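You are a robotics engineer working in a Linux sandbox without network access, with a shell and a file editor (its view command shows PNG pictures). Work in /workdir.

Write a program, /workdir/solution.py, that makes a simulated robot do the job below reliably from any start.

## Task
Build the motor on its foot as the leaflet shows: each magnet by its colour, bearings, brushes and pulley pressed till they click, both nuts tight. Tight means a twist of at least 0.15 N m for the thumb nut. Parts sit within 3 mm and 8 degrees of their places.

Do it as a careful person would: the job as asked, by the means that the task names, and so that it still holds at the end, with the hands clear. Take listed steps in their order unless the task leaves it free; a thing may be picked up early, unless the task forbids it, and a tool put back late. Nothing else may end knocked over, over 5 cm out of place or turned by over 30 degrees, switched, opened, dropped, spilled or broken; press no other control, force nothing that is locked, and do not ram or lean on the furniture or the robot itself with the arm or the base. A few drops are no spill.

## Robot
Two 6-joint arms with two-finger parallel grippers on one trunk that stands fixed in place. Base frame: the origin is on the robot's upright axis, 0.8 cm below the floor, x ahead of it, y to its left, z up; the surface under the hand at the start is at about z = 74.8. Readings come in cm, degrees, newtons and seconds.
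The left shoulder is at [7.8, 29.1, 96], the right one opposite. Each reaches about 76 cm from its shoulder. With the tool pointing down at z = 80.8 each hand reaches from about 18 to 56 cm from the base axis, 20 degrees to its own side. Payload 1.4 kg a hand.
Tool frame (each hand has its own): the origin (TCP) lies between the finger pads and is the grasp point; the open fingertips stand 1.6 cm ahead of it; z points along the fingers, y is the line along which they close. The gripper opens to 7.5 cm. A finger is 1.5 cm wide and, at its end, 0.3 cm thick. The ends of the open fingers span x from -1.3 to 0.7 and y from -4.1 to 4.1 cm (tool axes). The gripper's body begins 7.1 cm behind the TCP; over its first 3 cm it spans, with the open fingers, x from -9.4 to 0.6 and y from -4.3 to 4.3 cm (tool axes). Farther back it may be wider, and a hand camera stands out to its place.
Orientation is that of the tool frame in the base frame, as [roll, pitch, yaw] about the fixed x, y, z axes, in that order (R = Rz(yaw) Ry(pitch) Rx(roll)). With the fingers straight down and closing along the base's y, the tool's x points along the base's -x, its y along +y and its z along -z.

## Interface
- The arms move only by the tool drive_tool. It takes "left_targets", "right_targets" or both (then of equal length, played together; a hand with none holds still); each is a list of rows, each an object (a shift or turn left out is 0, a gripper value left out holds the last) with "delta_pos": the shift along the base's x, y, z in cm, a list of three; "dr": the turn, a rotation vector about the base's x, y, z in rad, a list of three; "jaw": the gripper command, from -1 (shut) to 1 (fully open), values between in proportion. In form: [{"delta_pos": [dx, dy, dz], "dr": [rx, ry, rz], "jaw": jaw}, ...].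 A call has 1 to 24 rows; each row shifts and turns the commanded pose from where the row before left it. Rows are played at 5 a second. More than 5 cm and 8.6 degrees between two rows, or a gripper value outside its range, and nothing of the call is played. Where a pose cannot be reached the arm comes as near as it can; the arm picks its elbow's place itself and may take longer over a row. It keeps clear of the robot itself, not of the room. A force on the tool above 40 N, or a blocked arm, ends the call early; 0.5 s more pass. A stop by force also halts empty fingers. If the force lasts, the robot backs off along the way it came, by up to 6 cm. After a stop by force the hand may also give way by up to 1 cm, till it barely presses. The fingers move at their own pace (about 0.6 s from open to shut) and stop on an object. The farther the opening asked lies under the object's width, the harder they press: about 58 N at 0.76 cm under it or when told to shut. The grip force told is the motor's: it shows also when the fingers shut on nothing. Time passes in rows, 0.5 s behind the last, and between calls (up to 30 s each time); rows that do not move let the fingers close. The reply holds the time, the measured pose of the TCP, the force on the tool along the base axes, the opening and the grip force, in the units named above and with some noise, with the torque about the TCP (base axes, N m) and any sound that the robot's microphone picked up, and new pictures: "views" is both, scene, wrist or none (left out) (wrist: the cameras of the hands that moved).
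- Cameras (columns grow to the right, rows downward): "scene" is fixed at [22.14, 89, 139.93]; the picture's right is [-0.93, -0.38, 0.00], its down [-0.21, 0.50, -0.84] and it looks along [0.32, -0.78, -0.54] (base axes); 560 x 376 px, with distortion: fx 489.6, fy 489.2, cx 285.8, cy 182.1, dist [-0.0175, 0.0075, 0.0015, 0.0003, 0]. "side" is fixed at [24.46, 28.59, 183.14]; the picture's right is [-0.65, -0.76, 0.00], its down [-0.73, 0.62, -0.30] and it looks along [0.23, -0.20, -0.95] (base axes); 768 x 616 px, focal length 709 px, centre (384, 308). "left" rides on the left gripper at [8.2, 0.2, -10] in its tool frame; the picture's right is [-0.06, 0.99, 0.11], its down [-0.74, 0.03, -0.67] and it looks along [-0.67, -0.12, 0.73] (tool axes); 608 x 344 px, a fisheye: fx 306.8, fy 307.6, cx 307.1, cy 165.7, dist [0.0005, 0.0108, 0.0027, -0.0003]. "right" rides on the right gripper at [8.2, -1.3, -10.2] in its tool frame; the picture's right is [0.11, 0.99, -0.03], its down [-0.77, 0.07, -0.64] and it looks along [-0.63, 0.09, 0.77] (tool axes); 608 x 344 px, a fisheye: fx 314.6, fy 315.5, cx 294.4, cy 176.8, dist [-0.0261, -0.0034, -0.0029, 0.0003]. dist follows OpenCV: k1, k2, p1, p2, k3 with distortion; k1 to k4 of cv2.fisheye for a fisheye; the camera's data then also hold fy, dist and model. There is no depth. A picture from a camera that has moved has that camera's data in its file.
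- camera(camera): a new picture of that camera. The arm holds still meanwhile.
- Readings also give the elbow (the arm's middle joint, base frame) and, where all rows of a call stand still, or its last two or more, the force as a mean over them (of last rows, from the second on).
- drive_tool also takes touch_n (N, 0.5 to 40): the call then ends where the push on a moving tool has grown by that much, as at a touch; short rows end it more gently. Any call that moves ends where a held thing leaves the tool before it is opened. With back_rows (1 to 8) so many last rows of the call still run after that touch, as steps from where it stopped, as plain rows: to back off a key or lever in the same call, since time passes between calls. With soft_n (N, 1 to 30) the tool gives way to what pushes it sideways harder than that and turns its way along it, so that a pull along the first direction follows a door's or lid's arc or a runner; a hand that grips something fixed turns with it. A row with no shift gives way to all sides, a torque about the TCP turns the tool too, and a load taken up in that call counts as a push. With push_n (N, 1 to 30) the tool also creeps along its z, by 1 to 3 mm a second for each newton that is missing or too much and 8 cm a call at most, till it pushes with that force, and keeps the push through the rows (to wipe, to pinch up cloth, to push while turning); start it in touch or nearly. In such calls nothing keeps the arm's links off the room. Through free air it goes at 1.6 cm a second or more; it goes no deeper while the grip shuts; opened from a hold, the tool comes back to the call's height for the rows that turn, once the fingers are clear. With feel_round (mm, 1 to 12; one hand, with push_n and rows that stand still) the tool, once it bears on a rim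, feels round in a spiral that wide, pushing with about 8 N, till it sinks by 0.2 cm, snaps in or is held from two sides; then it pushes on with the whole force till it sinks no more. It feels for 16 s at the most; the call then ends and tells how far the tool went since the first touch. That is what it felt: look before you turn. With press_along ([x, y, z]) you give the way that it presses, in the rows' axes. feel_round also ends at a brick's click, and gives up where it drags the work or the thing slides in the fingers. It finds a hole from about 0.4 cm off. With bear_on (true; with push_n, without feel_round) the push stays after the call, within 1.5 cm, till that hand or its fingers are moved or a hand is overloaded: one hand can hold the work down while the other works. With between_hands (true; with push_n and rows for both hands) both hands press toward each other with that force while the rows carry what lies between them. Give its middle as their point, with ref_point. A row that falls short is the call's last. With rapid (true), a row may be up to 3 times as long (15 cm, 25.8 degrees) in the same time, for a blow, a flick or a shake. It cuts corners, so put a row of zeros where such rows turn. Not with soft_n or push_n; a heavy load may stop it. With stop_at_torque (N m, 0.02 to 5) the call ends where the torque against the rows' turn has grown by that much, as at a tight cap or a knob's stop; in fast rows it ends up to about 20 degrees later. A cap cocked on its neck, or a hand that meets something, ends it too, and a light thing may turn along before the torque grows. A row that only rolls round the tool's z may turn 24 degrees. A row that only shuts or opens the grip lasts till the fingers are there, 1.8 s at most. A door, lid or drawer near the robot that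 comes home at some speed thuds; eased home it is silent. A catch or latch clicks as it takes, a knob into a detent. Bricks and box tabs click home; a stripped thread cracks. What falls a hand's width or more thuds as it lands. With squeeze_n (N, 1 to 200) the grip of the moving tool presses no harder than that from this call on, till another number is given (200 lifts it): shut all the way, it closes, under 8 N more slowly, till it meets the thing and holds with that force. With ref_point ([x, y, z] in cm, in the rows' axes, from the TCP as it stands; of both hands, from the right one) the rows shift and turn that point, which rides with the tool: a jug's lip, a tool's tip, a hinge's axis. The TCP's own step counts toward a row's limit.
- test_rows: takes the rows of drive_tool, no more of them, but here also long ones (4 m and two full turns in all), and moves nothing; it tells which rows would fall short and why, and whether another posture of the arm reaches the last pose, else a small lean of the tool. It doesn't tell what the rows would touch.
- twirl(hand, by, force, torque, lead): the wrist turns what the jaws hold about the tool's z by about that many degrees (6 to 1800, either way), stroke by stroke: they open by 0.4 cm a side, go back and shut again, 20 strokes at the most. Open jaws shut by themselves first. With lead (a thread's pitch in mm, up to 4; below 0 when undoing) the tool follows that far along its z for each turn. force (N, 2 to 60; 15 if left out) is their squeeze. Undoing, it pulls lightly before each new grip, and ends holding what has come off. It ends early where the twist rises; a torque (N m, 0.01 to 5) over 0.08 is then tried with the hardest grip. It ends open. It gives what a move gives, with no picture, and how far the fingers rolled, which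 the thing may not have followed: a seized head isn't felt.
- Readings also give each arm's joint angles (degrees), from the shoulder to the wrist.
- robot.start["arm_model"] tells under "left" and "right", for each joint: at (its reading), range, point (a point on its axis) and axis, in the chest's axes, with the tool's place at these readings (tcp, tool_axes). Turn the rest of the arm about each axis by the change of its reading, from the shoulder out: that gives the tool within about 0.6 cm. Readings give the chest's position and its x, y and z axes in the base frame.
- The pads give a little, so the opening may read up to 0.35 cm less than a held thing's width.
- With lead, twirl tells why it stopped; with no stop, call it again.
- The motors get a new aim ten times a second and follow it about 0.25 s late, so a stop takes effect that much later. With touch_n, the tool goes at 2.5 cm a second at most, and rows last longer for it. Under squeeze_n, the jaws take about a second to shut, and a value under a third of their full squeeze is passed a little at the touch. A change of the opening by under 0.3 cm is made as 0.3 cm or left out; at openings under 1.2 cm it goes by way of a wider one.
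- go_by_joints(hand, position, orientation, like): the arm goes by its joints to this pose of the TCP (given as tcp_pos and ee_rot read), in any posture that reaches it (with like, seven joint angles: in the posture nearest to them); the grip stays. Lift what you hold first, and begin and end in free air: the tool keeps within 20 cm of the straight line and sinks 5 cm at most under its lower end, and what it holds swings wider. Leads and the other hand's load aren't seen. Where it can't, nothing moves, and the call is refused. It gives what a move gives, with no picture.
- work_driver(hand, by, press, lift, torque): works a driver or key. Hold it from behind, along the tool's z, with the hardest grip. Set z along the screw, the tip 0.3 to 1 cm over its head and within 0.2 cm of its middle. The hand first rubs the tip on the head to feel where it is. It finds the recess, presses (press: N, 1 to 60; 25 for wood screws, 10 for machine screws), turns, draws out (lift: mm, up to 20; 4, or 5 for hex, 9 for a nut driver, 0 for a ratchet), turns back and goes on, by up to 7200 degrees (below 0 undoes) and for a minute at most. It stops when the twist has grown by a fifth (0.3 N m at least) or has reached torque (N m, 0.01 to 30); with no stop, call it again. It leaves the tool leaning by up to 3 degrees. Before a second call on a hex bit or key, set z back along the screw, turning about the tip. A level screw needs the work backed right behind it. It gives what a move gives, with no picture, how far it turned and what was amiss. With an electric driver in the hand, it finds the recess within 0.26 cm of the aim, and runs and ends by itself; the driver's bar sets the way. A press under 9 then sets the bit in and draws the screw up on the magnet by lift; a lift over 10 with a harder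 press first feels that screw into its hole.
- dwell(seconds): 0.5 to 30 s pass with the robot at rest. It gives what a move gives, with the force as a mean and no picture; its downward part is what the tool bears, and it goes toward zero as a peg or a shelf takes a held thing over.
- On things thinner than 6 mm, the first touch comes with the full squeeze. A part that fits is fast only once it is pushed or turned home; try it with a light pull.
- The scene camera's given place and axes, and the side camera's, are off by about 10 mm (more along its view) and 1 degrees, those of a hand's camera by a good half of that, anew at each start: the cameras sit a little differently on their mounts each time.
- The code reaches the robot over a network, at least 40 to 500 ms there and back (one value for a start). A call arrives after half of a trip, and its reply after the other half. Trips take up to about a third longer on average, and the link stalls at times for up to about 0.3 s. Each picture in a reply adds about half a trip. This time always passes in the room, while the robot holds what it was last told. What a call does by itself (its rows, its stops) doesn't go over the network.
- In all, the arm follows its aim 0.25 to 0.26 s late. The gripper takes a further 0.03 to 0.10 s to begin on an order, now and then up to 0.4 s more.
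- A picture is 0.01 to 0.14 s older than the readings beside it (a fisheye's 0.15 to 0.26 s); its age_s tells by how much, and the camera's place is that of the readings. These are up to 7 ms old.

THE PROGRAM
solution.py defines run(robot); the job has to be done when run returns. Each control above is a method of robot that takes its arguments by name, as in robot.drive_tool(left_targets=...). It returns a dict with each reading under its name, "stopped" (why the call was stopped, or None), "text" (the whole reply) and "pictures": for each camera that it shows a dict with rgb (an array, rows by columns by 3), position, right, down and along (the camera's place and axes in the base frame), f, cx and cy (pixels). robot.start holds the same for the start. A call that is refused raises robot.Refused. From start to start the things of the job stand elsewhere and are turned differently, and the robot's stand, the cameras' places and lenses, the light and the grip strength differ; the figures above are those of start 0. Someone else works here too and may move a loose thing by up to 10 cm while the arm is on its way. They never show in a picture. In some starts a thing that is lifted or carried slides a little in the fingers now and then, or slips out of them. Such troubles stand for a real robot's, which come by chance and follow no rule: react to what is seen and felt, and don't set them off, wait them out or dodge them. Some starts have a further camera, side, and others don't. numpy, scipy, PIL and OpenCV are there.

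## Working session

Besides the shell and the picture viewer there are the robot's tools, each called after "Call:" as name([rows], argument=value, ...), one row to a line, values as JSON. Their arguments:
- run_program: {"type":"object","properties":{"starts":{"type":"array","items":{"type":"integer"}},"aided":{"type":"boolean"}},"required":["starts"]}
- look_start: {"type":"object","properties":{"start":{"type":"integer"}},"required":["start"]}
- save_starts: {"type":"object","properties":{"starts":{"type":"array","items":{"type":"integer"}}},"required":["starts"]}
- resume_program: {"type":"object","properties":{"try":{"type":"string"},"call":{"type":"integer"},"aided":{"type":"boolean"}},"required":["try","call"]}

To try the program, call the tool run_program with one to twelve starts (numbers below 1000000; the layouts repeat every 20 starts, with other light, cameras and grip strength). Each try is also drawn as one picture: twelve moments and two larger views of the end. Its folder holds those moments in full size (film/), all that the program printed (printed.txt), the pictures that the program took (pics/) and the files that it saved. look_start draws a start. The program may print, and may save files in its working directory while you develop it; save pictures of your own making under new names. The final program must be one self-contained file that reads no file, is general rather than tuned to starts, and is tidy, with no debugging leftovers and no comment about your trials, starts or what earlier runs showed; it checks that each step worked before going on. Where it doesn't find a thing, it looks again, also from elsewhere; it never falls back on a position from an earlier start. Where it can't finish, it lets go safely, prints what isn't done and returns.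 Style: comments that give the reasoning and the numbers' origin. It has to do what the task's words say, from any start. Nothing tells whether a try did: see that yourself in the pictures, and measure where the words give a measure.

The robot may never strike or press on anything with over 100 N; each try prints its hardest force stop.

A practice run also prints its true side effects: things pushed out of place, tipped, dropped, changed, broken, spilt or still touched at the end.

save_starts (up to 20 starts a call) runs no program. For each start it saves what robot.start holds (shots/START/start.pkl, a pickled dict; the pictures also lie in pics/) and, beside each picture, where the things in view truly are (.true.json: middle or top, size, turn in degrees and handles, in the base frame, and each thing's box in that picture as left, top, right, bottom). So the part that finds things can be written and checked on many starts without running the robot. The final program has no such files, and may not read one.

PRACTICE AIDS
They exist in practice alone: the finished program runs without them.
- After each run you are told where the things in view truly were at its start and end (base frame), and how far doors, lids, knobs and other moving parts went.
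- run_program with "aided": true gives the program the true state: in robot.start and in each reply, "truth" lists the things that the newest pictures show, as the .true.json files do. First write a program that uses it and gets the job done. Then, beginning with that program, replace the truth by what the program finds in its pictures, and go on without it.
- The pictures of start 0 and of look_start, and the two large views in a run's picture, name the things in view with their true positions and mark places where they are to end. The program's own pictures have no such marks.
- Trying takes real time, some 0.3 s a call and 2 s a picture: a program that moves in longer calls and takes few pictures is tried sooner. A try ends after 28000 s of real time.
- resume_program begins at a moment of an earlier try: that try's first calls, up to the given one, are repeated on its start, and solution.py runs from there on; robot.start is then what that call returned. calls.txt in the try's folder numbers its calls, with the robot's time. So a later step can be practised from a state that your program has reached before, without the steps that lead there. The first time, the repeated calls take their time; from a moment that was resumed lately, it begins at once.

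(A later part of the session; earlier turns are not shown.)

Call:
run_program(starts=[140,141,124,125,126])

```text
start 140: the program ran to its end; ended at 2890 s after 1684 calls; force stops 0; side effects: none; picture: runs/041_start140/film.png
truly, at the start (base frame, cm): motor foot middle [56.0, 5.6, 79.5], turned -121.0 degrees; copper armature middle [43.8, -2.1, 80.2], turned 1.0 degrees; brass spacer middle [51.8, -12.3, 75.2], turned -32.0 degrees; steel motor can middle [57.6, 37.4, 77.9], turned -99.0 degrees; end shield middle [34.4, 6.6, 75.5], turned -11.0 degrees; cooling fan middle [68.2, 47.6, 75.8], turned 114.0 degrees; ball bearing middle [47.2, -9.5, 75.2], turned -47.0 degrees; red magnet middle [37.0, 17.5, 77.0], turned -90.0 degrees; blue magnet middle [66.6, 17.4, 75.6], turned 10.0 degrees; ball bearing middle [47.1, -19.1, 75.2], turned -102.0 degrees; yellow carbon brush middle [67.9, -7.0, 75.2], turned 21.0 degrees; yellow carbon brush middle [59.2, -24.3, 75.2], turned 62.0 degrees; thumb nut middle [52.2, -20.5, 75.5], turned -167.0 degrees; thumb nut middle [41.8, -18.5, 75.5], turned 65.0 degrees; black pulley middle [30.8, 21.4, 75.5], turned -92.0 degrees
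truly, at the end (base frame, cm): motor foot middle [35.0, 0.1, 79.5], turned 177.0 degrees; copper armature middle [35.0, 0.1, 82.0], turned 22.0 degrees; brass spacer middle [35.0, 0.1, 82.0], turned -6.0 degrees; steel motor can middle [35.0, 0.0, 79.4], turned -149.0 degrees; end shield middle [35.0, 0.1, 83.1], turned -3.0 degrees; cooling fan middle [35.0, 0.1, 85.1], turned 79.0 degrees; ball bearing middle [35.0, 0.1, 76.9], turned -65.0 degrees; red magnet middle [35.1, 1.8, 78.6], turned 177.0 degrees; blue magnet middle [34.9, -1.6, 78.6], turned 179.0 degrees; ball bearing middle [35.0, 0.1, 83.7], turned -95.0 degrees; yellow carbon brush middle [35.1, 2.0, 83.1], turned -3.0 degrees; yellow carbon brush middle [34.9, -1.9, 83.1], turned 177.0 degrees; thumb nut middle [38.9, -0.1, 83.9], turned 130.0 degrees; thumb nut middle [31.2, 0.3, 83.9], turned -84.0 degrees; black pulley middle [35.0, 0.1, 86.8], turned -73.0 degrees
The motor is built.

start 141: the program ran to its end; ended at 2633 s after 1648 calls; force stops 0; side effects: none; picture: runs/041_start141/film.png
truly, at the start (base frame, cm): motor foot middle [54.9, -9.0, 78.1], turned -102.0 degrees; copper armature middle [38.0, -29.0, 78.8], turned -38.0 degrees; brass spacer middle [35.5, -38.9, 73.7], turned -147.0 degrees; steel motor can middle [43.1, -5.1, 76.4], turned -51.0 degrees; end shield middle [64.3, 6.6, 73.9], turned -54.0 degrees; cooling fan middle [59.6, 25.0, 74.3], turned -93.0 degrees; ball bearing middle [37.8, -13.1, 73.7], turned -141.0 degrees; red magnet middle [63.9, -9.7, 74.0], turned -59.0 degrees; blue magnet middle [42.0, -41.0, 74.0], turned -70.0 degrees; ball bearing middle [49.4, -32.6, 73.7], turned 49.0 degrees; yellow carbon brush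 middle [61.3, -23.8, 74.3], turned -130.0 degrees; yellow carbon brush middle [59.7, -32.8, 75.5], turned 80.0 degrees; thumb nut middle [34.3, -35.0, 73.9], turned 80.0 degrees; thumb nut middle [39.2, 4.9, 73.9], turned 130.0 degrees; black pulley middle [50.8, 9.6, 74.0], turned -120.0 degrees; parts block middle [60.6, -27.9, 74.5], turned -100.0 degrees
truly, at the end (base frame, cm): motor foot middle [35.6, -4.1, 78.1], turned -167.0 degrees; copper armature middle [35.5, -4.1, 80.6], turned 66.0 degrees; steel motor can middle [35.5, -4.0, 78.0], turned -95.0 degrees; end shield middle [35.5, -4.1, 81.8], turned 13.0 degrees; cooling fan middle [35.5, -4.1, 83.7], turned -118.0 degrees; ball bearing middle [35.6, -4.1, 75.4], turned -172.0 degrees; red magnet middle [35.2, -2.5, 77.1], turned -168.0 degrees; ball bearing middle [35.5, -4.1, 82.3], turned 78.0 degrees; yellow carbon brush middle [35.1, -2.2, 81.7], turned 13.0 degrees; yellow carbon brush middle [35.9, -6.0, 81.7], turned -167.0 degrees; thumb nut middle [39.4, -3.3, 82.6], turned -165.0 degrees; thumb nut middle [31.7, -5.0, 82.6], turned 110.0 degrees; black pulley middle [35.5, -4.1, 85.5], turned -127.0 degrees; parts block middle [60.5, -28.1, 74.5], turned -101.0 degrees
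Trouble: the can isn't where it was.
The motor is built.

start 124: the program ran to its end; ended at 3174 s after 1911 calls; force stops 0; side effects: none; picture: runs/041_start124/film.png
truly, at the start (base frame, cm): motor foot middle [52.2, 15.8, 79.1], turned -85.0 degrees; copper armature middle [49.4, 3.0, 79.8], turned -55.0 degrees; brass spacer middle [32.4, -14.0, 74.6], turned 146.0 degrees; steel motor can middle [57.6, 38.3, 77.4], turned 117.0 degrees; end shield middle [61.7, 27.4, 74.9], turned -114.0 degrees; cooling fan middle [36.5, 39.9, 75.2], turned -42.0 degrees; ball bearing middle [35.0, 0.8, 74.6], turned -107.0 degrees; red magnet middle [47.5, -15.5, 75.0], turned 43.0 degrees; blue magnet middle [43.3, 33.3, 75.0], turned 100.0 degrees; ball bearing middle [47.9, -9.5, 74.6], turned -115.0 degrees; yellow carbon brush middle [62.6, 10.8, 74.6], turned 75.0 degrees; yellow carbon brush middle [60.7, -11.9, 76.5], turned 106.0 degrees; thumb nut middle [34.7, -6.2, 74.9], turned 67.0 degrees; thumb nut middle [45.4, 50.8, 74.9], turned 44.0 degrees; black pulley middle [38.9, 13.4, 74.9], turned 160.0 degrees; parts block middle [59.0, -7.1, 75.4], turned -71.0 degrees
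truly, at the end (base frame, cm): motor foot middle [34.7, 7.0, 79.1], turned -8.0 degrees; copper armature middle [34.7, 6.9, 81.7], turned -52.0 degrees; steel motor can middle [34.7, 6.9, 79.0], turned 79.0 degrees; end shield middle [34.8, 6.9, 82.9], turned 172.0 degrees; cooling fan middle [34.8, 6.9, 84.9], turned -135.0 degrees; ball bearing middle [34.8, 6.9, 83.5], turned -77.0 degrees; red magnet middle [34.5, 5.2, 78.1], turned -7.0 degrees; blue magnet middle [35.0, 8.7, 78.1], turned -8.0 degrees; ball bearing middle [34.7, 7.0, 76.4], turned -90.0 degrees; yellow carbon brush middle [34.5, 4.9, 82.9], turned 173.0 degrees; yellow carbon brush middle [35.0, 8.9, 82.9], turned 172.0 degrees; thumb nut middle [38.7, 6.4, 83.7], turned 79.0 degrees; thumb nut middle [30.7, 7.5, 83.7], turned -68.0 degrees; black pulley middle [34.7, 6.9, 86.7], turned -90.0 degrees
Trouble: the foot slipped out.
The motor is built.

start 125: the program ran to its end; ended at 1540 s after 850 calls; force stops 0; side effects: none; picture: runs/041_start125/film.png
truly, at the start (base frame, cm): motor foot middle [57.8, -8.0, 78.2], turned -93.0 degrees; copper armature middle [64.2, 2.3, 78.8], turned 172.0 degrees; brass spacer middle [45.9, -7.4, 74.1], turned -150.0 degrees; steel motor can middle [51.2, 18.9, 76.6], turned 160.0 degrees; end shield middle [36.4, 10.1, 74.3], turned -24.0 degrees; cooling fan middle [40.2, -4.7, 74.7], turned 163.0 degrees; ball bearing middle [47.5, -11.7, 74.1], turned -97.0 degrees; red magnet middle [69.1, 11.4, 74.4], turned -85.0 degrees; blue magnet middle [58.3, 38.4, 74.4], turned 65.0 degrees; ball bearing middle [50.1, -17.8, 74.1], turned 143.0 degrees; yellow carbon brush middle [65.1, -20.7, 74.1], turned -56.0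 degrees; yellow carbon brush middle [68.7, -26.3, 74.1], turned 73.0 degrees; thumb nut middle [52.5, 29.2, 74.3], turned -46.0 degrees; thumb nut middle [51.9, -39.7, 74.3], turned -62.0 degrees; black pulley middle [54.8, -35.1, 74.4], turned -80.0 degrees; parts block middle [53.8, -23.3, 74.9], turned -138.0 degrees
truly, at the end (base frame, cm): motor foot middle [35.4, 0.0, 78.2], turned 179.0 degrees; copper armature middle [64.2, 2.3, 78.8], turned 172.0 degrees; brass spacer middle [39.5, -17.6, 74.1], turned -151.0 degrees; steel motor can middle [51.2, 18.9, 76.6], turned 160.0 degrees; end shield middle [36.4, 10.1, 74.3], turned -24.0 degrees; cooling fan middle [41.4, -35.1, 74.7], turned 133.0 degrees; ball bearing middle [41.2, -23.2, 74.1], turned 171.0 degrees; red magnet middle [35.4, 1.6, 77.3], turned 178.0 degrees; blue magnet middle [34.4, -14.5, 74.4], turned -111.0 degrees; ball bearing middle [35.4, 0.0, 75.7], turned 84.0 degrees; yellow carbon brush middle [65.1, -20.7, 74.1], turned -56.0 degrees; yellow carbon brush middle [68.7, -26.3, 74.1], turned 73.0 degrees; thumb nut middle [57.6, 24.5, 74.3], turned -42.0 degrees; thumb nut middle [51.9, -39.7, 74.3], turned -62.0 degrees; black pulley middle [54.8, -35.1, 74.4], turned -80.0 degrees; parts block middle [53.8, -23.3, 74.9], turned -138.0 degrees
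Trouble: the fingers missed the red magnet.
Trouble: the blue magnet isn't where it was.
Trouble: the fingers missed the blue magnet.
Trouble: the blue magnet slipped out.
Trouble: the blue magnet slipped out.
Trouble: the fingers missed the blue magnet.
Trouble: the fingers missed the blue magnet.
Trouble: the fingers missed the blue magnet.
Trouble: the left arm was stopped: out of reach.
Trouble: the fingers missed the blue magnet.
Trouble: the left arm was stopped: out of reach.
Trouble: the left arm was stopped: out of reach.
Trouble: the left arm was stopped: out of reach.
Not done: the blue magnet; the armature; the spacer; the can; the shield; the upper bearing; the first brush; the second brush; the first nut; the second nut; tightening the nuts; the fan; the pulley.

start 126: the program ran to its end; ended at 3098 s after 1771 calls; force stops 0; side effects: none; picture: runs/041_start126/film.png
truly, at the start (base frame, cm): motor foot middle [50.8, 13.2, 78.0], turned -122.0 degrees; copper armature middle [66.9, 5.4, 78.7], turned 155.0 degrees; brass spacer middle [54.2, 29.8, 73.5], turned 173.0 degrees; steel motor can middle [65.0, 15.2, 76.3], turned 98.0 degrees; end shield middle [54.3, 45.3, 73.8], turned -133.0 degrees; cooling fan middle [33.8, 35.7, 74.1], turned -73.0 degrees; ball bearing middle [38.7, 4.2, 73.5], turned 58.0 degrees; red magnet middle [45.4, 27.5, 73.9], turned -107.0 degrees; blue magnet middle [60.1, 31.2, 73.9], turned -129.0 degrees; ball bearing middle [27.1, -0.2, 73.5], turned 63.0 degrees; yellow carbon brush middle [65.6, -11.3, 73.5], turned -22.0 degrees; yellow carbon brush middle [63.6, -19.4, 73.5], turned 126.0 degrees; thumb nut middle [54.0, -25.1, 73.8], turned 58.0 degrees; thumb nut middle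 [57.4, -30.2, 73.8], turned -13.0 degrees; black pulley middle [29.8, 45.0, 73.9], turned 160.0 degrees
truly, at the end (base frame, cm): motor foot middle [37.4, 0.1, 78.0], turned -174.0 degrees; copper armature middle [37.4, 0.1, 80.5], turned 156.0 degrees; brass spacer middle [37.4, 0.2, 80.5], turned 97.0 degrees; steel motor can middle [37.4, 0.1, 77.9], turned 72.0 degrees; end shield middle [37.4, 0.1, 81.7], turned -175.0 degrees; cooling fan middle [37.4, 0.2, 83.7], turned -171.0 degrees; ball bearing middle [37.4, 0.1, 82.3], turned -26.0 degrees; red magnet middle [37.2, 1.8, 77.0], turned -174.0 degrees; blue magnet middle [37.6, -1.6, 77.0], turned -174.0 degrees; ball bearing middle [37.4, 0.1, 75.3], turned -31.0 degrees; yellow carbon brush middle [37.2, 2.1, 81.7], turned 7.0 degrees; yellow carbon brush middle [37.6, -1.8, 81.7], turned -173.0 degrees; thumb nut middle [33.5, -0.3, 82.5], turned 86.0 degrees; thumb nut middle [41.4, 0.6, 82.5], turned -89.0 degrees; black pulley middle [37.4, 0.1, 85.5], turned 79.0 degrees
Trouble: the blue magnet can't be set down as it is held.
The motor is built.
```

View /workdir/runs/041_start125/film.png

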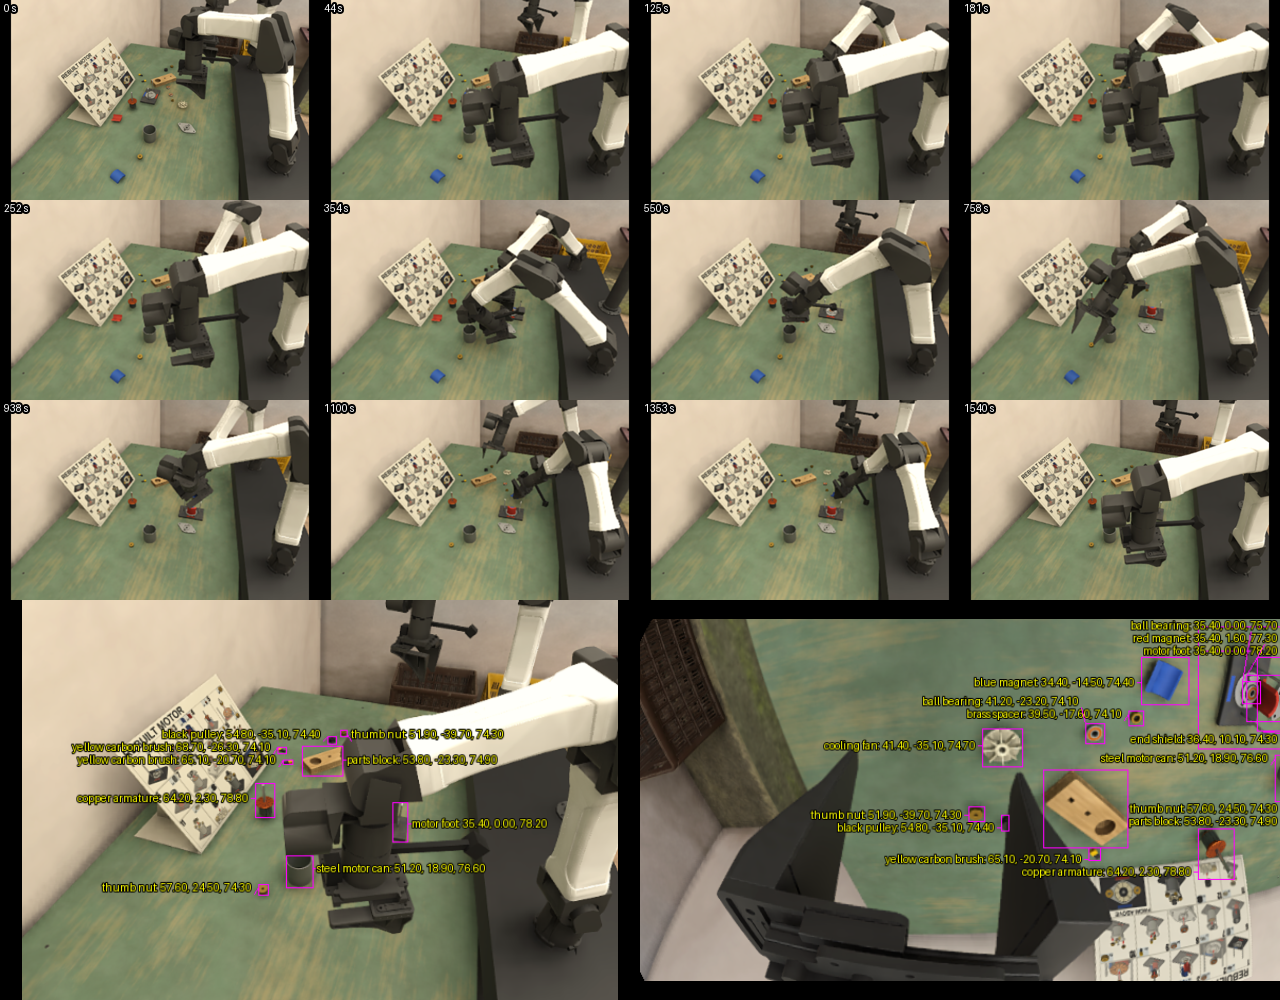

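```bash
cd /workdir && ls runs/041_start125 && ls runs/041_start125/pics | wc -l && head -c 1500 runs/041_start125/calls.txt && echo ... && tail -n 40 runs/041_start125/calls.txt | cut -c1-260
```

```text
calls.txt
film
film.png
pics
printed.txt
solution.py
368
1 3.6 s drive_tool
2 7.0 s drive_tool
3 7.2 s camera
4 11.4 s drive_tool
5 11.5 s camera
6 17.0 s drive_tool
7 17.8 s drive_tool
8 17.9 s camera
9 22.1 s drive_tool
10 22.2 s camera
11 26.3 s drive_tool
12 26.4 s camera
13 29.6 s drive_tool
14 29.7 s camera
15 34.0 s drive_tool
16 34.1 s camera
17 36.6 s drive_tool
18 36.7 s camera
19 40.4 s drive_tool
20 40.5 s camera
21 43.5 s drive_tool
22 43.6 s camera
23 45.4 s drive_tool
24 45.5 s camera
25 49.7 s drive_tool
26 49.8 s camera
27 55.3 s drive_tool
28 56.2 s drive_tool
29 56.3 s camera
30 60.4 s drive_tool
31 60.5 s camera
32 64.5 s drive_tool
33 64.6 s camera
34 67.9 s drive_tool
35 68.0 s camera
36 72.3 s drive_tool
37 72.4 s camera
38 74.8 s drive_tool
39 74.9 s camera
40 78.6 s drive_tool
41 78.7 s camera
42 81.8 s drive_tool
43 81.9 s camera
44 116.5 s drive_tool
45 116.6 s camera
46 118.6 s drive_tool
47 120.4 s drive_tool
48 120.5 s camera
49 122.5 s drive_tool
50 122.6 s camera
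51 125.0 s drive_tool
52 129.4 s drive_tool
53 129.6 s camera
54 132.2 s drive_tool
55 133.4 s drive_tool
56 134.6 s drive_tool
57 135.8 s drive_tool
58 137.8 s drive_tool
59 137.9 s camera
60 144.1 s drive_tool
61 144.2 s camera
62 146.4 s drive_tool
63 148.3 s drive_tool
64 148.4 s camera
65 149.4 s drive_tool
66 150.2 s drive_tool
67 151.0 s drive_tool
68 151.8 s drive_tool
69 152.6 s drive_tool
70 153.4 s drive_tool
71 154.6 s drive_tool
72 154.7 s camera
73 157.1 s drive_tool
74 159.3 s drive_tool
75 159.4 s camera
76 161.8 s drive_tool...
811 1435.5 s drive_tool
812 1436.8 s drive_tool
813 1440.5 s drive_tool
814 1445.4 s drive_tool
815 1445.5 s camera
816 1449.7 s drive_tool
817 1449.8 s camera
818 1454.6 s drive_tool
819 1454.7 s camera
820 1459.9 s drive_tool
821 1460.0 s camera
822 1467.8 s drive_tool
823 1470.8 s drive_tool
824 1476.5 s drive_tool
825 1479.7 s drive_tool
826 1482.5 s drive_tool
827 1483.7 s drive_tool
828 1484.9 s drive_tool
829 1488.5 s drive_tool
830 1493.4 s drive_tool
831 1493.5 s camera
832 1498.6 s drive_tool
833 1498.7 s camera
834 1503.3 s drive_tool
835 1503.4 s camera
836 1507.3 s drive_tool
837 1507.4 s camera
838 1513.0 s drive_tool
839 1518.4 s drive_tool
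840 1519.4 s drive_tool
841 1522.2 s drive_tool
842 1523.4 s drive_tool
843 1524.7 s drive_tool
844 1527.7 s drive_tool
845 1533.2 s drive_tool
846 1534.8 s drive_tool
847 1536.0 s drive_tool
848 1537.2 s drive_tool
849 1538.4 s drive_tool
850 1539.7 s drive_tool
```

```bash
cd /workdir && wc -l src/*.py && grep -n "^def \|^class \|^    def " solution.py | cut -c1-110 | awk '{printf "%s; ", $0} END {print ""}' | sed 's/def //g; s/(self, /(/g; s/(self)/()/g; s/    //g' | head -c 9000
```

```text
   168 src/a_geom.py
    57 src/b_view.py
   230 src/c_arm.py
   249 src/d_shapes.py
   271 src/e_table.py
   186 src/f_fit.py
   152 src/g_room.py
   265 src/h_grasp.py
   287 src/i_find.py
    66 src/i_watch.py
   603 src/j_hands.py
   251 src/k_fitter.py
   101 src/l_drag.py
   383 src/m_job.py
  3269 total
33:unit(v):; 38:rot(vector):; 42:rotvec(matrix):; 46:pose(turn=None, place=(0, 0, 0)):; 54:inverse(T):; 58:apply(T, points):; 62:difference(A, B):; 67:moved(T, twist):; 71:shifted(T, shift):; 77:about(axis, degrees):; 81:signed_angle(a, b, axis):; 87:class Kinematics:; 91:__init__(start, side):; 118:links(q):; 127:forward(q):; 130:solve(T):; 155:jacobian(q, point=None):; 163:refine(q, T):; 173:sample(image, uv, method=cv2.INTER_LINEAR):; 183:blur(image, sigma):; 187:disc(radius):; 191:stated_pose(picture):; 196:class Lens:; 199:__init__(picture):; 211:bend(t):; 215:project(points):; 220:rays(uv):; 246:class Failure(Exception):; 250:class Arm:; 253:__init__(robot, side):; 269:read(reply):; 279:bend(q):; 284:angles():; 287:tool():; 290:loads(q):; 296:band(q):; 299:strain(q, force):; 303:play(commands, jaw=None, push=None, **options):; 333:steps(corners, step):; 345:follow(corners, step=3.0, free=True, **options):; 367:learn_lag(way):; 384:expect_weight(doubt):; 387:line(*poses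):; 399:grip(opening=None):; 404:wiggle(reach=0.15):; 415:nudge(change):; 424:sinking(point):; 428:trim(T, point=TIP, across=0.12, along=0.12, tilt=2.5, tries=3):; 451:believe(T):; 460:circle(radius, x=0.0, y=0.0, start=0.0, end=360.0):; 466:oblong(length, width, x=0.0, y=0.0, turn=0.0):; 471:sector(inner, outer, middle, half):; 476:hull(*outlines):; 481:class Prism:; 485:__init__(colour, low, high, outline, *holes):; 491:corners():; 494:flat_distance(xy):; 511:distance(points):; 516:entry(origins, rays, shrink=0.0):; 529:edges(eye, spacing):; 552:class Shape:; 553:__init__(*prisms):; 560:distance(points):; 602:class Body:; 605:__init__(kind, T, scale):; 610:at(T):; 613:local(points):; 616:world(points):; 619:middle():; 622:corners():; 625:covers(points):; 629:distance(points, exact_within=3.0):; 637:entries(origins, rays, shrink=0.0):; 646:edges(eye):; 660:class Convex:; 663:__init__(corners, slide=0.0):; 667:blocks(a, b, width, swell):; 675:brick(xs, ys, zs, slide=0.0):; 696:hand_mask(arm, width):; 717:class View:; 720:__init__(arm, picture):; 729:free():; 732:image():; 737:hands():; 740:angles():; 743:predicted():; 746:jacobian():; 749:doubt():; 753:project(points):; 756:shows(uv):; 759:logs():; 763:tints(logs):; 768:class Grain:; 771:__init__(texture, weight, soft=0.0):; 777:flow(other):; 801:class Table:; 804:__init__(height):; 809:points(cells):; 813:learn_colour(views):; 824:lookup(view, window=None):; 833:grain(view, window=None):; 848:rays(view, cells):; 851:hits(T, rays):; 858:coarse_matches(views):; 884:fine_matches(views):; 892:adjust(arms, views, matches, rounds):; 941:calibrate(arms, views):; 951:register(view):; 979:class Profiles:; 982:__init__(view, points, directions, reach):; 998:jacobian(pivot):; 1004:peaks(expected, width):; 1013:align(profiles, pivot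, basis, offset, search, zoom=0.0):; 1056:unhidden(view, points, others, margin=0.14):; 1070:spread(turn, shift):; 1076:on_table(turn, shift):; 1080:class Fit:; 1087:__init__(bodies, views, basis, others=(), rounds=3, search=True, pivot=None, zoom=0.02):; 1118:widening_fit(bodies, views, bases, others, enough, **options):; 1132:finger_edges(width, eye):; 1144:find_mount(arm, views):; 1165:finger_balls():; 1176:string_of_balls(a, b, radius):; 1188:placed(T, balls):; 1193:hand_balls(arm):; 1199:body_balls(body):; 1206:track(body, shift, margin):; 1211:arm_balls(arm, q, width, loaded=True):; 1226:class Room:; 1230:__init__(table):; 1235:map_unknown():; 1246:without(*bodies):; 1249:gaps(balls, skip=()):; 1265:arm_gaps(arm, balls):; 1272:route(arm, goal, width):; 1317:compass(*degrees):; 1352:upright(body):; 1356:spun(T, count=36):; 1360:either_end(body):; 1364:reversed_pose(body, T):; 1369:is_round(body):; 1373:grounded(body, floor):; 1377:resting(body, floor):; 1387:lean(T):; 1392:downward(tips, headings, leans=0.0):; 1401:trial_grasps(body, rng, count):; 1443:reach_cost(room, arm, poses, rise=0.0):; 1454:needed_room(hand):; 1459:arm_room(arm, count):; 1464:swollen(arm, balls):; 1468:crowding(room, arm, poses, openings, body, at):; 1484:rating(room, arm, poses, opening, body, rise=0.0):; 1493:any_lean(arm, tools):; 1497:needed_lean(arm, tools):; 1502:little_lean(arm, tools):; 1506:class Transfer:; 1514:__init__(room, arms, body, goals, stops, liking, rise, rng):; 1544:holds(arm, goal, rng):; 1556:best_way():; 1570:test(p, g):; 1599:likeness(misses):; 1604:haze(image):; 1610:faces(kind):; 1623:class Finder:; 1627:__init__(room, views, known, near=None, effort=1):; 1645:unblocked(view):; 1655:materials(view):; 1670:pixels(view, points):; 1674:voters(view, height):; 1679:explain(body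):; 1695:share(channel, height):; 1701:too_wide():; 1708:places(kind, channel, count):; 1721:witnesses(body, count=3):; 1727:overlap(body, which, shifts):; 1750:guesses(kind, scale, place):; 1767:marks(foot):; 1775:confirm(body, which, sizing=False, anyhow=False):; 1789:perched(kind, scale):; 1817:borne(body):; 1822:fits_in(body):; 1828:search(kind, scale, count):; 1848:collect(wanted, scale, ratings=(SURE, LIKELY)):; 1863:class Outlook:; 1867:__init__(arm, tool, width):; 1872:insight(view, body, others, point, reach):; 1884:outlooks(room, arm, point, rng, near=21, far=35, count=9000):; 1902:travel(arm, q):; 1907:insights(room, views, body, point, reach):; 1911:best_outlooks(room, arm, bodies, point, known, rng, reach, stay):; 1915:doubt(q):; 1936:class Worker:; 1939:__init__(robot):; 1952:picture(arm):; 1956:look(arm):; 1962:survey():; 1983:sweep():; 1994:look_round(point):; 2007:missing():; 2011:forget(body):; 2016:find_anew(body, *riders):; 2027:review(views):; 2035:take_stock(views, near=None):; 2053:look_for(kind, place):; 2064:look_again():; 2079:headroom(arm, T, width, polite=False):; 2088:go(arm, goal, jaw=None, polite=False):; 2110:park(arm):; 2114:glide(arm, *poses, step=0.7, polite=False, **options):; 2121:slide(arm, shift, step=1.0, **options):; 2124:locate(arm, body, turn, shift):; 2133:make_sure(arm, body):; 2142:pinch(grasp):; 2157:scoop(body, block):; 2218:comb(arm, block, T, side, end):; 2236:rakings(body):; 2259:rake(body):; 2296:feel_hold(grasp):; 2310:lift(arm):; 2315:let_go(arm, spare, rise):; 2320:best_goal(arm, goals, extra=0.0, rise=0.0):; 2329:set_down(arm, goals, extra=0.0):; 2349:lower(arm, depth, point=TIP):; 2354:land(arm, point=TIP):; 2363:measure_hold(arm, views):; 2372:free_spots(body):; 2393:stops(body):; 2403:rough_stops(arm):; 2411:placings(body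, faces):; 2417:transfer(body, goals, rise, liking):; 2430:fetch(body, goals, rise, liking):; 2454:bearer(body):; 2458:get_at(body):; 2468:has_fallen(body):; 2474:loose():; 2477:put_aside(bodies, balls):; 2489:make_room(body):; 2509:class Fitter(Worker):; 2512:tie(view):; 2520:look_at_motor(arm, shaken=0.0):; 2537:find_motor():; 2557:watch(arm, bodies, point, known, reach, stay=True):; 2572:aim(arm, goal, point, care, plumb):; 2594:sight(arm, target, point):; 2615:offer(arm, gate, target, point=(0, 0, 0), care=0.04, beyond=0.7, plumb=False):; 2625:enter(arm, gate, target, depth, seat, guided):; 2646:sink(arm, seat):; 2664:bear_down(arm, point, most=32):; 2678:press(body, height, opening):; 2702:click_home(body, seat, clicks, height, opening):; 2716:clicks():; 2719:verify(arm, body, seat):; 2749:bother(bodies, most=np.inf):; 2753:awkwardness(arms, foot, limit):; 2766:in_the_way(bodies, balls):; 2776:straying(T, pivots):; 2784:class Drag:; 2787:__init__(room, arms, motor, limit, rng):; 2805:grasps(arm, rng):; 2817:consider(way, cost, grasps):; 2847:heading(arm, near):; 2852:class Job(Fitter):; 2855:on(kind, x=0.0, y=0.0, z=0.0, turn=0.0):; 2859:fitted(kind):; 2862:bring(kind, seats, rise, liking=little_lean):; 2877:lead(arm, seat, kind, *mouth, depth=0.15, home=False, guided=False):; 2882:find_parts():; 2889:place_foot():; 2917:fit_lower_bearing():; 2924:try_magnet(arm, seat):; 2943:fit_magnet(kind, turn):; 2965:fit_armature():; 2973:onto_shaft(kind, height):; 2978:fit_spacer():; 2983:fit_can():; 2993:fit_shield():; 3005:fit_upper_bearing():; 3012:fit_brush(y):; 3025:stroke(arm, nut, x):; 3034:swing(arm, point, start, end, **options):; 3039:gap_under(nut):; 3042:measure_nut(nut, views):; 3048:take_nut(arm, nut, T):; 3062:turn_nut(nut, twist, gap=-np.inf):; 3102:nut_on(x):;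 3105:start_nut(x):; 3119:tighten_nuts():; 3127:fit_fan():; 3132:fit_pulley():; 3139:free_hands():; 3154:attempt(step, *details):; 3173:steps():; 3183:build():; 3193:withdraw():; 3205:run(robot):; 
```

```bash
cd /workdir && cat src/h_grasp.py
```

```text
# ---------------------------------------------------------------- choosing grasps

def compass(*degrees):
    return np.array([about(UP, turn)[:, 0] for turn in degrees])


ANY, ACROSS = compass(*range(0, 360, 3)), compass(*range(75, 106, 5), *range(255, 286, 5))
# Two opposite places on a part that the pads can press, in the part's axes: x and y of the point midway between them,
# the directions in which the fingers may close, the width, and between which heights the fingertips may end.
# A pinch with a skew only serves to bring a part nearer: the pads close up to that many degrees off, and turn it straight.
Pinch = namedtuple("Pinch", "middle ways width low high skew", defaults=[0])
MAGNET_PINCHES = [Pinch((0, 1.35), compass(0, 180), 4.32, 2.6, 3.9), Pinch((0, 2.26), np.array([UP, -UP]), 4.4, 2.2, 2.2)]
PINCHES = {
    "foot": [Pinch((0, 0), ACROSS, 3.54, 1.63, 1.63), *(Pinch((x, 0), ANY, 0.48, 5.0, 6.0, 1) for x in (STUD, -STUD))],
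    "bearing": [Pinch((0, 0), ANY, 2.38, 0.41, 0.41), Pinch((0, 0), ANY, 2.38, 0.5, 0.5, 1)],
    "red magnet": MAGNET_PINCHES,
    "blue magnet": MAGNET_PINCHES,
    "armature": [Pinch((0, 0), ANY, 0.78, 7.0, 8.5)],
    "spacer": [Pinch((0, 0), ANY, 1.58, 0.2, 0.2)],
    "can": [Pinch((0, 0), ANY, 5.78, 3.8, 4.5)],
    "shield": [Pinch((0, 0), ACROSS, 5.8, 0.2, 0.2), Pinch((0, 0), ANY, 2.86, 0.93, 0.93, 1)],
    "brush": [Pinch((0, 0), compass(0, 180), 1.18, 2.0, 2.3), Pinch((0, 0), compass(90, 270), 0.8, 2.0, 2.3),
              Pinch((0, 0), np.array([UP, -UP]), 2.95, 1.47, 1.47, 12), Pinch((0, 0), compass(0, 180), 1.18, 1.6, 2.3, 40)],
    "nut": [Pinch((0, 0), ANY, 2.16, 0.4, 0.4)],
    "fan": [Pinch((0, 0), compass(*range(0, 360, 45)), 5.0, 0.6, 0.6)],
    "pulley": [Pinch((0, 0), ANY, 2.4, 0.1, 0.1)],
}
# Where nothing else fits, a cornered part is taken by its wall.
MAGNET_WALL = [Pinch(2.26 * compass(turn)[0, :2], compass(turn, turn + 180), 0.65, 3.6, 3.9) for turn in (55, 90, 125)]
WALLS = {"red magnet": MAGNET_WALL, "blue magnet": MAGNET_WALL,
         "shield": [Pinch(2.3 * way[:2], np.array([UP, -UP]), 0.85, 0.64, 0.64) for way in compass(*range(0, 360, 45))]}
WEIGHTS = {"can": 2.0, "armature": 2.4, "shield": 0.8, "red magnet": 0.6, "blue magnet": 0.6}     # N, from volume and material
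TWO_ENDED = ("bearing", "spacer", "can", "pulley", "red magnet", "blue magnet")
Grasp = namedtuple("Grasp", "arm body hold width opening way")
TIP_GAP = 0.12                         # fingertips stay this far above what a part lies on


def upright(body):
    return abs(body.T[2, 2]) > 0.7


def spun(T, count=36):
    return np.array([T @ pose(about(UP, 360 * k / count)) for k in range(count)])


def either_end(body):
    return body.kind in TWO_ENDED and not body.tried


def reversed_pose(body, T):
    """The pose in which a part whose ends are alike fills the same place, end for end."""
    return T @ pose(about([0, 1, 0], 180), [0, 0, 2 * body.shape.middle[2] * body.scale])


def is_round(body):
    return body.kind in ("bearing", "armature", "spacer", "can", "nut", "pulley")


def grounded(body, floor):
    return shifted(body.T, (floor - body.corners()[:, 2].min()) * UP)


def resting(body, floor):
    """The pose into which a body that was let go a little askew settles on a level floor."""
    up = body.T[2, :3]
    flat = np.sign(up) * (np.abs(up) == np.abs(up).max())
    if not upright(body) and is_round(body):
        flat = up * [1, 1, body.kind == "armature"]
    turn = Rotation.align_vectors([UP], [body.T[:3, :3] @ flat])[0].as_matrix()
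    return grounded(body.at(pose(turn, body.middle()) @ shifted(body.T, -body.middle())), floor)


def lean(T):
    """Degrees by which a tool is tilted about its closing line; above 0 the camera's side is the lower one."""
    return np.degrees(np.arctan2(-T[..., 2, 0], -T[..., 2, 2]))


def downward(tips, headings, leans=0.0):
    """Tool poses with the fingertips at given points; at heading 0 the camera is on the robot's side of the fingers."""
    angles = np.c_[headings, -np.broadcast_to(leans, len(headings))]
    T = np.tile(np.eye(4), (len(headings), 1, 1))
    T[:, :3, :3] = Rotation.from_euler("ZY", angles, degrees=True).as_matrix() * [-1, 1, -1]
    T[:, :3, 3] = tips - T[:, :3, :3] @ TIP
    return T


def trial_grasps(body, rng, count):
    """Tool poses that pinch the body with a level closing line; for each, a row of its pinch's width, skew and way.

    A cornered body is also taken on a slant, shallowly and off its middle, which is good enough to lay it down elsewhere.
    """
    poses, rows, axis, floor = [np.zeros((0, 4, 4))], [np.zeros((0, 5))], body.T[:3, 2], body.corners()[:, 2].min()
    for pinch in PINCHES[body.kind] + WALLS.get(body.kind, []) * body.cornered:
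        ways = pinch.ways[np.abs(pinch.ways @ body.T[2, :3]) < (0.6 if body.cornered else 0.2)]
        if not len(ways):
            continue
        ways = ways[rng.integers(len(ways), size=count)]
        # What stands may stand in a slot, and mustn't be turned.
        skews = rng.uniform(-1, 1, count) * pinch.skew * (not upright(body))
        y = Rotation.from_rotvec(np.outer(skews, UP), degrees=True).apply(ways @ body.T[:3, :3].T)
        level = unit(np.cross(UP, y))
        tilt = np.radians(rng.uniform(-50, 65, (count, 1)))        # any farther, the gripper's body or the camera meets the table
        z = np.cos(tilt) * np.cross(level, y) - np.sin(tilt) * level
        R = np.stack([np.cross(y, z), y, z], -1)
        heights = rng.uniform(pinch.low, pinch.high, count)
        other_end = rng.random(count) < (axis[2] < 0 if upright(body) else 0.5 * (body.kind in TWO_ENDED))
        heights = np.where(other_end, body.shape.box[1, 2] - heights, heights)
        deepest = body.world(np.c_[np.tile(pinch.middle, (count, 1)), heights])
        if body.cornered:
            # The pads are 1.2 cm wide at their ends, so they still cover the pinch's middle.
            deepest += level * rng.uniform(-0.5, 0.5, (count, 1)) - UP * rng.uniform(0, 0.9, (count, 1))
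        elif not upright(body):
            deepest[:, 2] = np.maximum(deepest[:, 2] - 1.0, floor + TIP_GAP) + (pinch.skew > 0) * rng.uniform(0, 0.3, count)
        # A tilted finger reaches deepest with a corner.
        corner = np.clip(tilt / math.radians(30), -1, 1)
        origin = deepest - (R @ (TIP + corner * [0.6, 0, 0])[..., None])[..., 0]
        origin[:, 2:] += 0.6 * (1 - np.abs(corner)) * np.abs(np.sin(tilt))
        if not (upright(body) or pinch.skew or body.cornered or body.kind.endswith("magnet")):
            # Once the part is stood up, neither corner may reach below that height.
            ends = body.local(origin[:, None] + (TIP + np.outer([-0.6, 0.6], [1, 0, 0])) @ R.transpose(0, 2, 1))[..., 2]
            origin += np.outer(heights - np.where(other_end, ends.max(1), ends.min(1)), axis * body.scale)
        T = np.tile(np.eye(4), (count, 1, 1))
        T[:, :3, :3], T[:, :3, 3] = R, origin
        poses.append(T)
        rows.append(np.c_[np.tile([pinch.width * body.scale, max(pinch.skew, body.cornered)], (count, 1)), ways])
    return np.vstack(poses), np.vstack(rows)


def reach_cost(room, arm, poses, rise=0.0):
    """A quick rating of tool poses: by the joints' limits, there and rise cm higher, and the hand's height over the table."""
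    hand = hand_balls(arm)
    hand = hand[(hand[:, 0] < -8) | (hand[:, 0] > 7) | (hand[:, 2] > 1.2)]
    heights = poses[:, 2, :3] @ hand[:, :3].T + poses[:, 2, 3:] - hand[:, 3] - needed_room(hand)
    costs, left = np.full(len(poses), np.inf), np.flatnonzero(heights.min(1) > room.table.z)
    margins = arm.kin.solve([poses[left], shifted(poses[left], (rise + 4) * UP)])[1].min(0)
    costs[left] = np.where(margins > 5, 8 / np.maximum(margins, 5), np.inf)
    return costs


def needed_room(hand):
    """The camera steers the fingertips; farther back the hand's doubtful tilt, some 2 degrees, needs room."""
    return 0.045 * np.linalg.norm((hand[:, :3] - TIP)[:, ::2], axis=1)


def arm_room(arm, count):
    need = needed_room(hand_balls(arm))
    return np.r_[need, np.full(count - len(need), 1.5)]


def swollen(arm, balls):
    return balls + np.outer(arm_room(arm, balls.shape[-2]), [0, 0, 0, 1])


def crowding(room, arm, poses, openings, body, at):
    """How cramped the hand is at tool poses and just above them, with the body at another pose: infinite if it touches."""
    costs, openings, left = np.zeros(len(poses)), np.broadcast_to(openings, len(poses)), np.arange(len(poses))
    for rise in (0, 1.2, 3):
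        balls = arm_balls(arm, arm.kin.solve(shifted(poses[left], rise * UP))[0], openings[left], loaded=False)
        need = arm_room(arm, balls.shape[1])
        spare = room.gaps(balls, (body,)) - need
        if at is not None:
            spare = np.minimum(spare, body.at(at).distance(balls[..., :3]) - balls[..., 3] - need)
        costs[left] += np.where(spare.min(1) < 0, np.inf, np.sqrt(np.exp(-np.abs(spare) / (0.15 + need)).sum(1)) / 4)
        left = left[np.isfinite(costs[left])]
        if not len(left):
            break
    return costs


def rating(room, arm, poses, opening, body, rise=0.0):
    """The cost of tool poses by reach and by crowding, where the hand may touch one body."""
    costs = reach_cost(room, arm, poses, rise)
    left = np.flatnonzero(np.isfinite(costs))
    if len(left):
        costs[left] += crowding(room, arm, poses[left], opening, body, None)
    return costs


def any_lean(arm, tools):
    return (lean(tools) / 70) ** 2


def needed_lean(arm, tools):
    """Leaning far, a hand sees little of what is under it; but a part that was taken lying can't be held otherwise."""
    return np.minimum((lean(tools) / 24) ** 2, 2.3 + (lean(tools) / 50) ** 2)


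def little_lean(arm, tools):
    return ((lean(tools) - 5) / 12) ** 2


class Transfer:
    """The easiest way to bring a body into one of the goal poses, with changes of grasp at stops on the table.

    Grasps and resting poses form a graph. Its edges are first rated by reach alone; only those on the best way so far
    are tested against the room, till a way is left that has passed.
    """
    HOP = 2.0                          # the cost of taking a part once more, against that of a cramped pose

    def __init__(self, room, arms, body, goals, stops, liking, rise, rng):
        self.room, self.body, self.grasps = room, body, []
        self.poses = np.array([body.T, *stops, *goals])
        self.final = np.arange(len(self.poses)) > len(stops)
        costs = []
        for arm in arms:
            holds, rows = self.holds(arm, goals[0], rng)
            widths, rough, ways = rows[:, 0], rows[:, 1] > 0, rows[:, 2:]
            skew = np.linalg.norm(np.cross(holds[:, 1, :3], ways), axis=1)
            spare = np.minimum(rng.choice([0.6, 1.0, 1.8, 1.8], len(holds)), OPEN - widths)
            self.grasps += [Grasp(arm, body, *row) for row in zip(holds, widths, widths + spare + 3 * skew, ways)]
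            tools = self.poses[:, None] @ np.linalg.inv(holds)
            costs.append([reach_cost(room, arm, T, rise * final) + (liking if final else any_lean)(arm, T) + 0.4 / spare
                          + np.where(rough, np.inf if final and rise else 0.5 + 3 * skew, 0)
                          for T, final in zip(tools, self.final)])
        self.costs = np.hstack(costs) + 0.8                        # a usual cost of crowding, till the test tells better
        self.tested = ~np.isfinite(self.costs)
        for _ in range(150):
            way = self.best_way()
            untested = [(p, g) for p, g in way if not self.tested[p, g]]
            if not untested:
                break
            self.test(*untested[0])
        if not way or untested:
            raise Failure(f"no grasp is found for the {body.kind}")
        self.grasp, self.direct, self.goal = self.grasps[way[0][1]], len(way) == 2, self.poses[way[-1][0]]
        # Where the first grasp may end, and what it costs from there on.
        ends = np.isfinite(self.onward) & (self.final == self.direct) & (np.arange(len(self.poses)) > 0)
        self.ends, self.end_costs = self.poses[ends], self.onward[ends]

    def holds(self, arm, goal, rng):
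        """Poses of the body in tool axes: some that suit it as it lies, and some that suit it at the goal."""
        body = self.body
        poses, rows = trial_grasps(body, rng, 3000)
        reached = np.flatnonzero(np.isfinite(reach_cost(self.room, arm, poses)))
        chosen = rng.permutation(reached)[:200 + 100 * len(PINCHES[body.kind])]
        if not upright(body):
            chosen = np.r_[chosen, rng.permutation(len(poses))[:400]]
        late_poses, late_rows = trial_grasps(body.at(goal), rng, 150)
        holds = np.vstack([np.linalg.inv(poses[chosen]) @ body.T, np.linalg.inv(late_poses) @ goal])
        return holds, np.vstack([rows[chosen], late_rows])

    def best_way(self):
        """Pairs of pose and grasp, from where the body lies to a goal."""
        self.onward = np.where(self.final, 0.0, np.inf)
        for _ in range(4):
            self.carrying = (self.costs[1:] + self.onward[1:, None]).min(0)
            self.onward = np.where(self.final, 0.0, (self.costs + self.carrying).min(1) + self.HOP)
        way, p = [], 0
        while np.isfinite(self.onward[0]) and not self.final[p]:
            g = (self.costs[p] + self.carrying).argmin()
            way.append((p, g))
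            p = (self.costs[1:, g] + self.onward[1:]).argmin() + 1
            way.append((p, g))
        return way

    def test(self, p, g):
        """Tests one grasp at a pose, and with it the arm's other grasps there."""
        arm = self.grasps[g].arm
        which = [i for i in np.flatnonzero(~self.tested[p]) if self.grasps[i].arm is arm]
        tools = self.poses[p] @ np.linalg.inv([self.grasps[i].hold for i in which])
        openings = np.array([self.grasps[i].opening for i in which])
        self.costs[p, which] += crowding(self.room, arm, tools, openings, self.body, self.poses[p]) - (0.8 if p == 0 else 1.6)
        self.tested[p, which] = True
```

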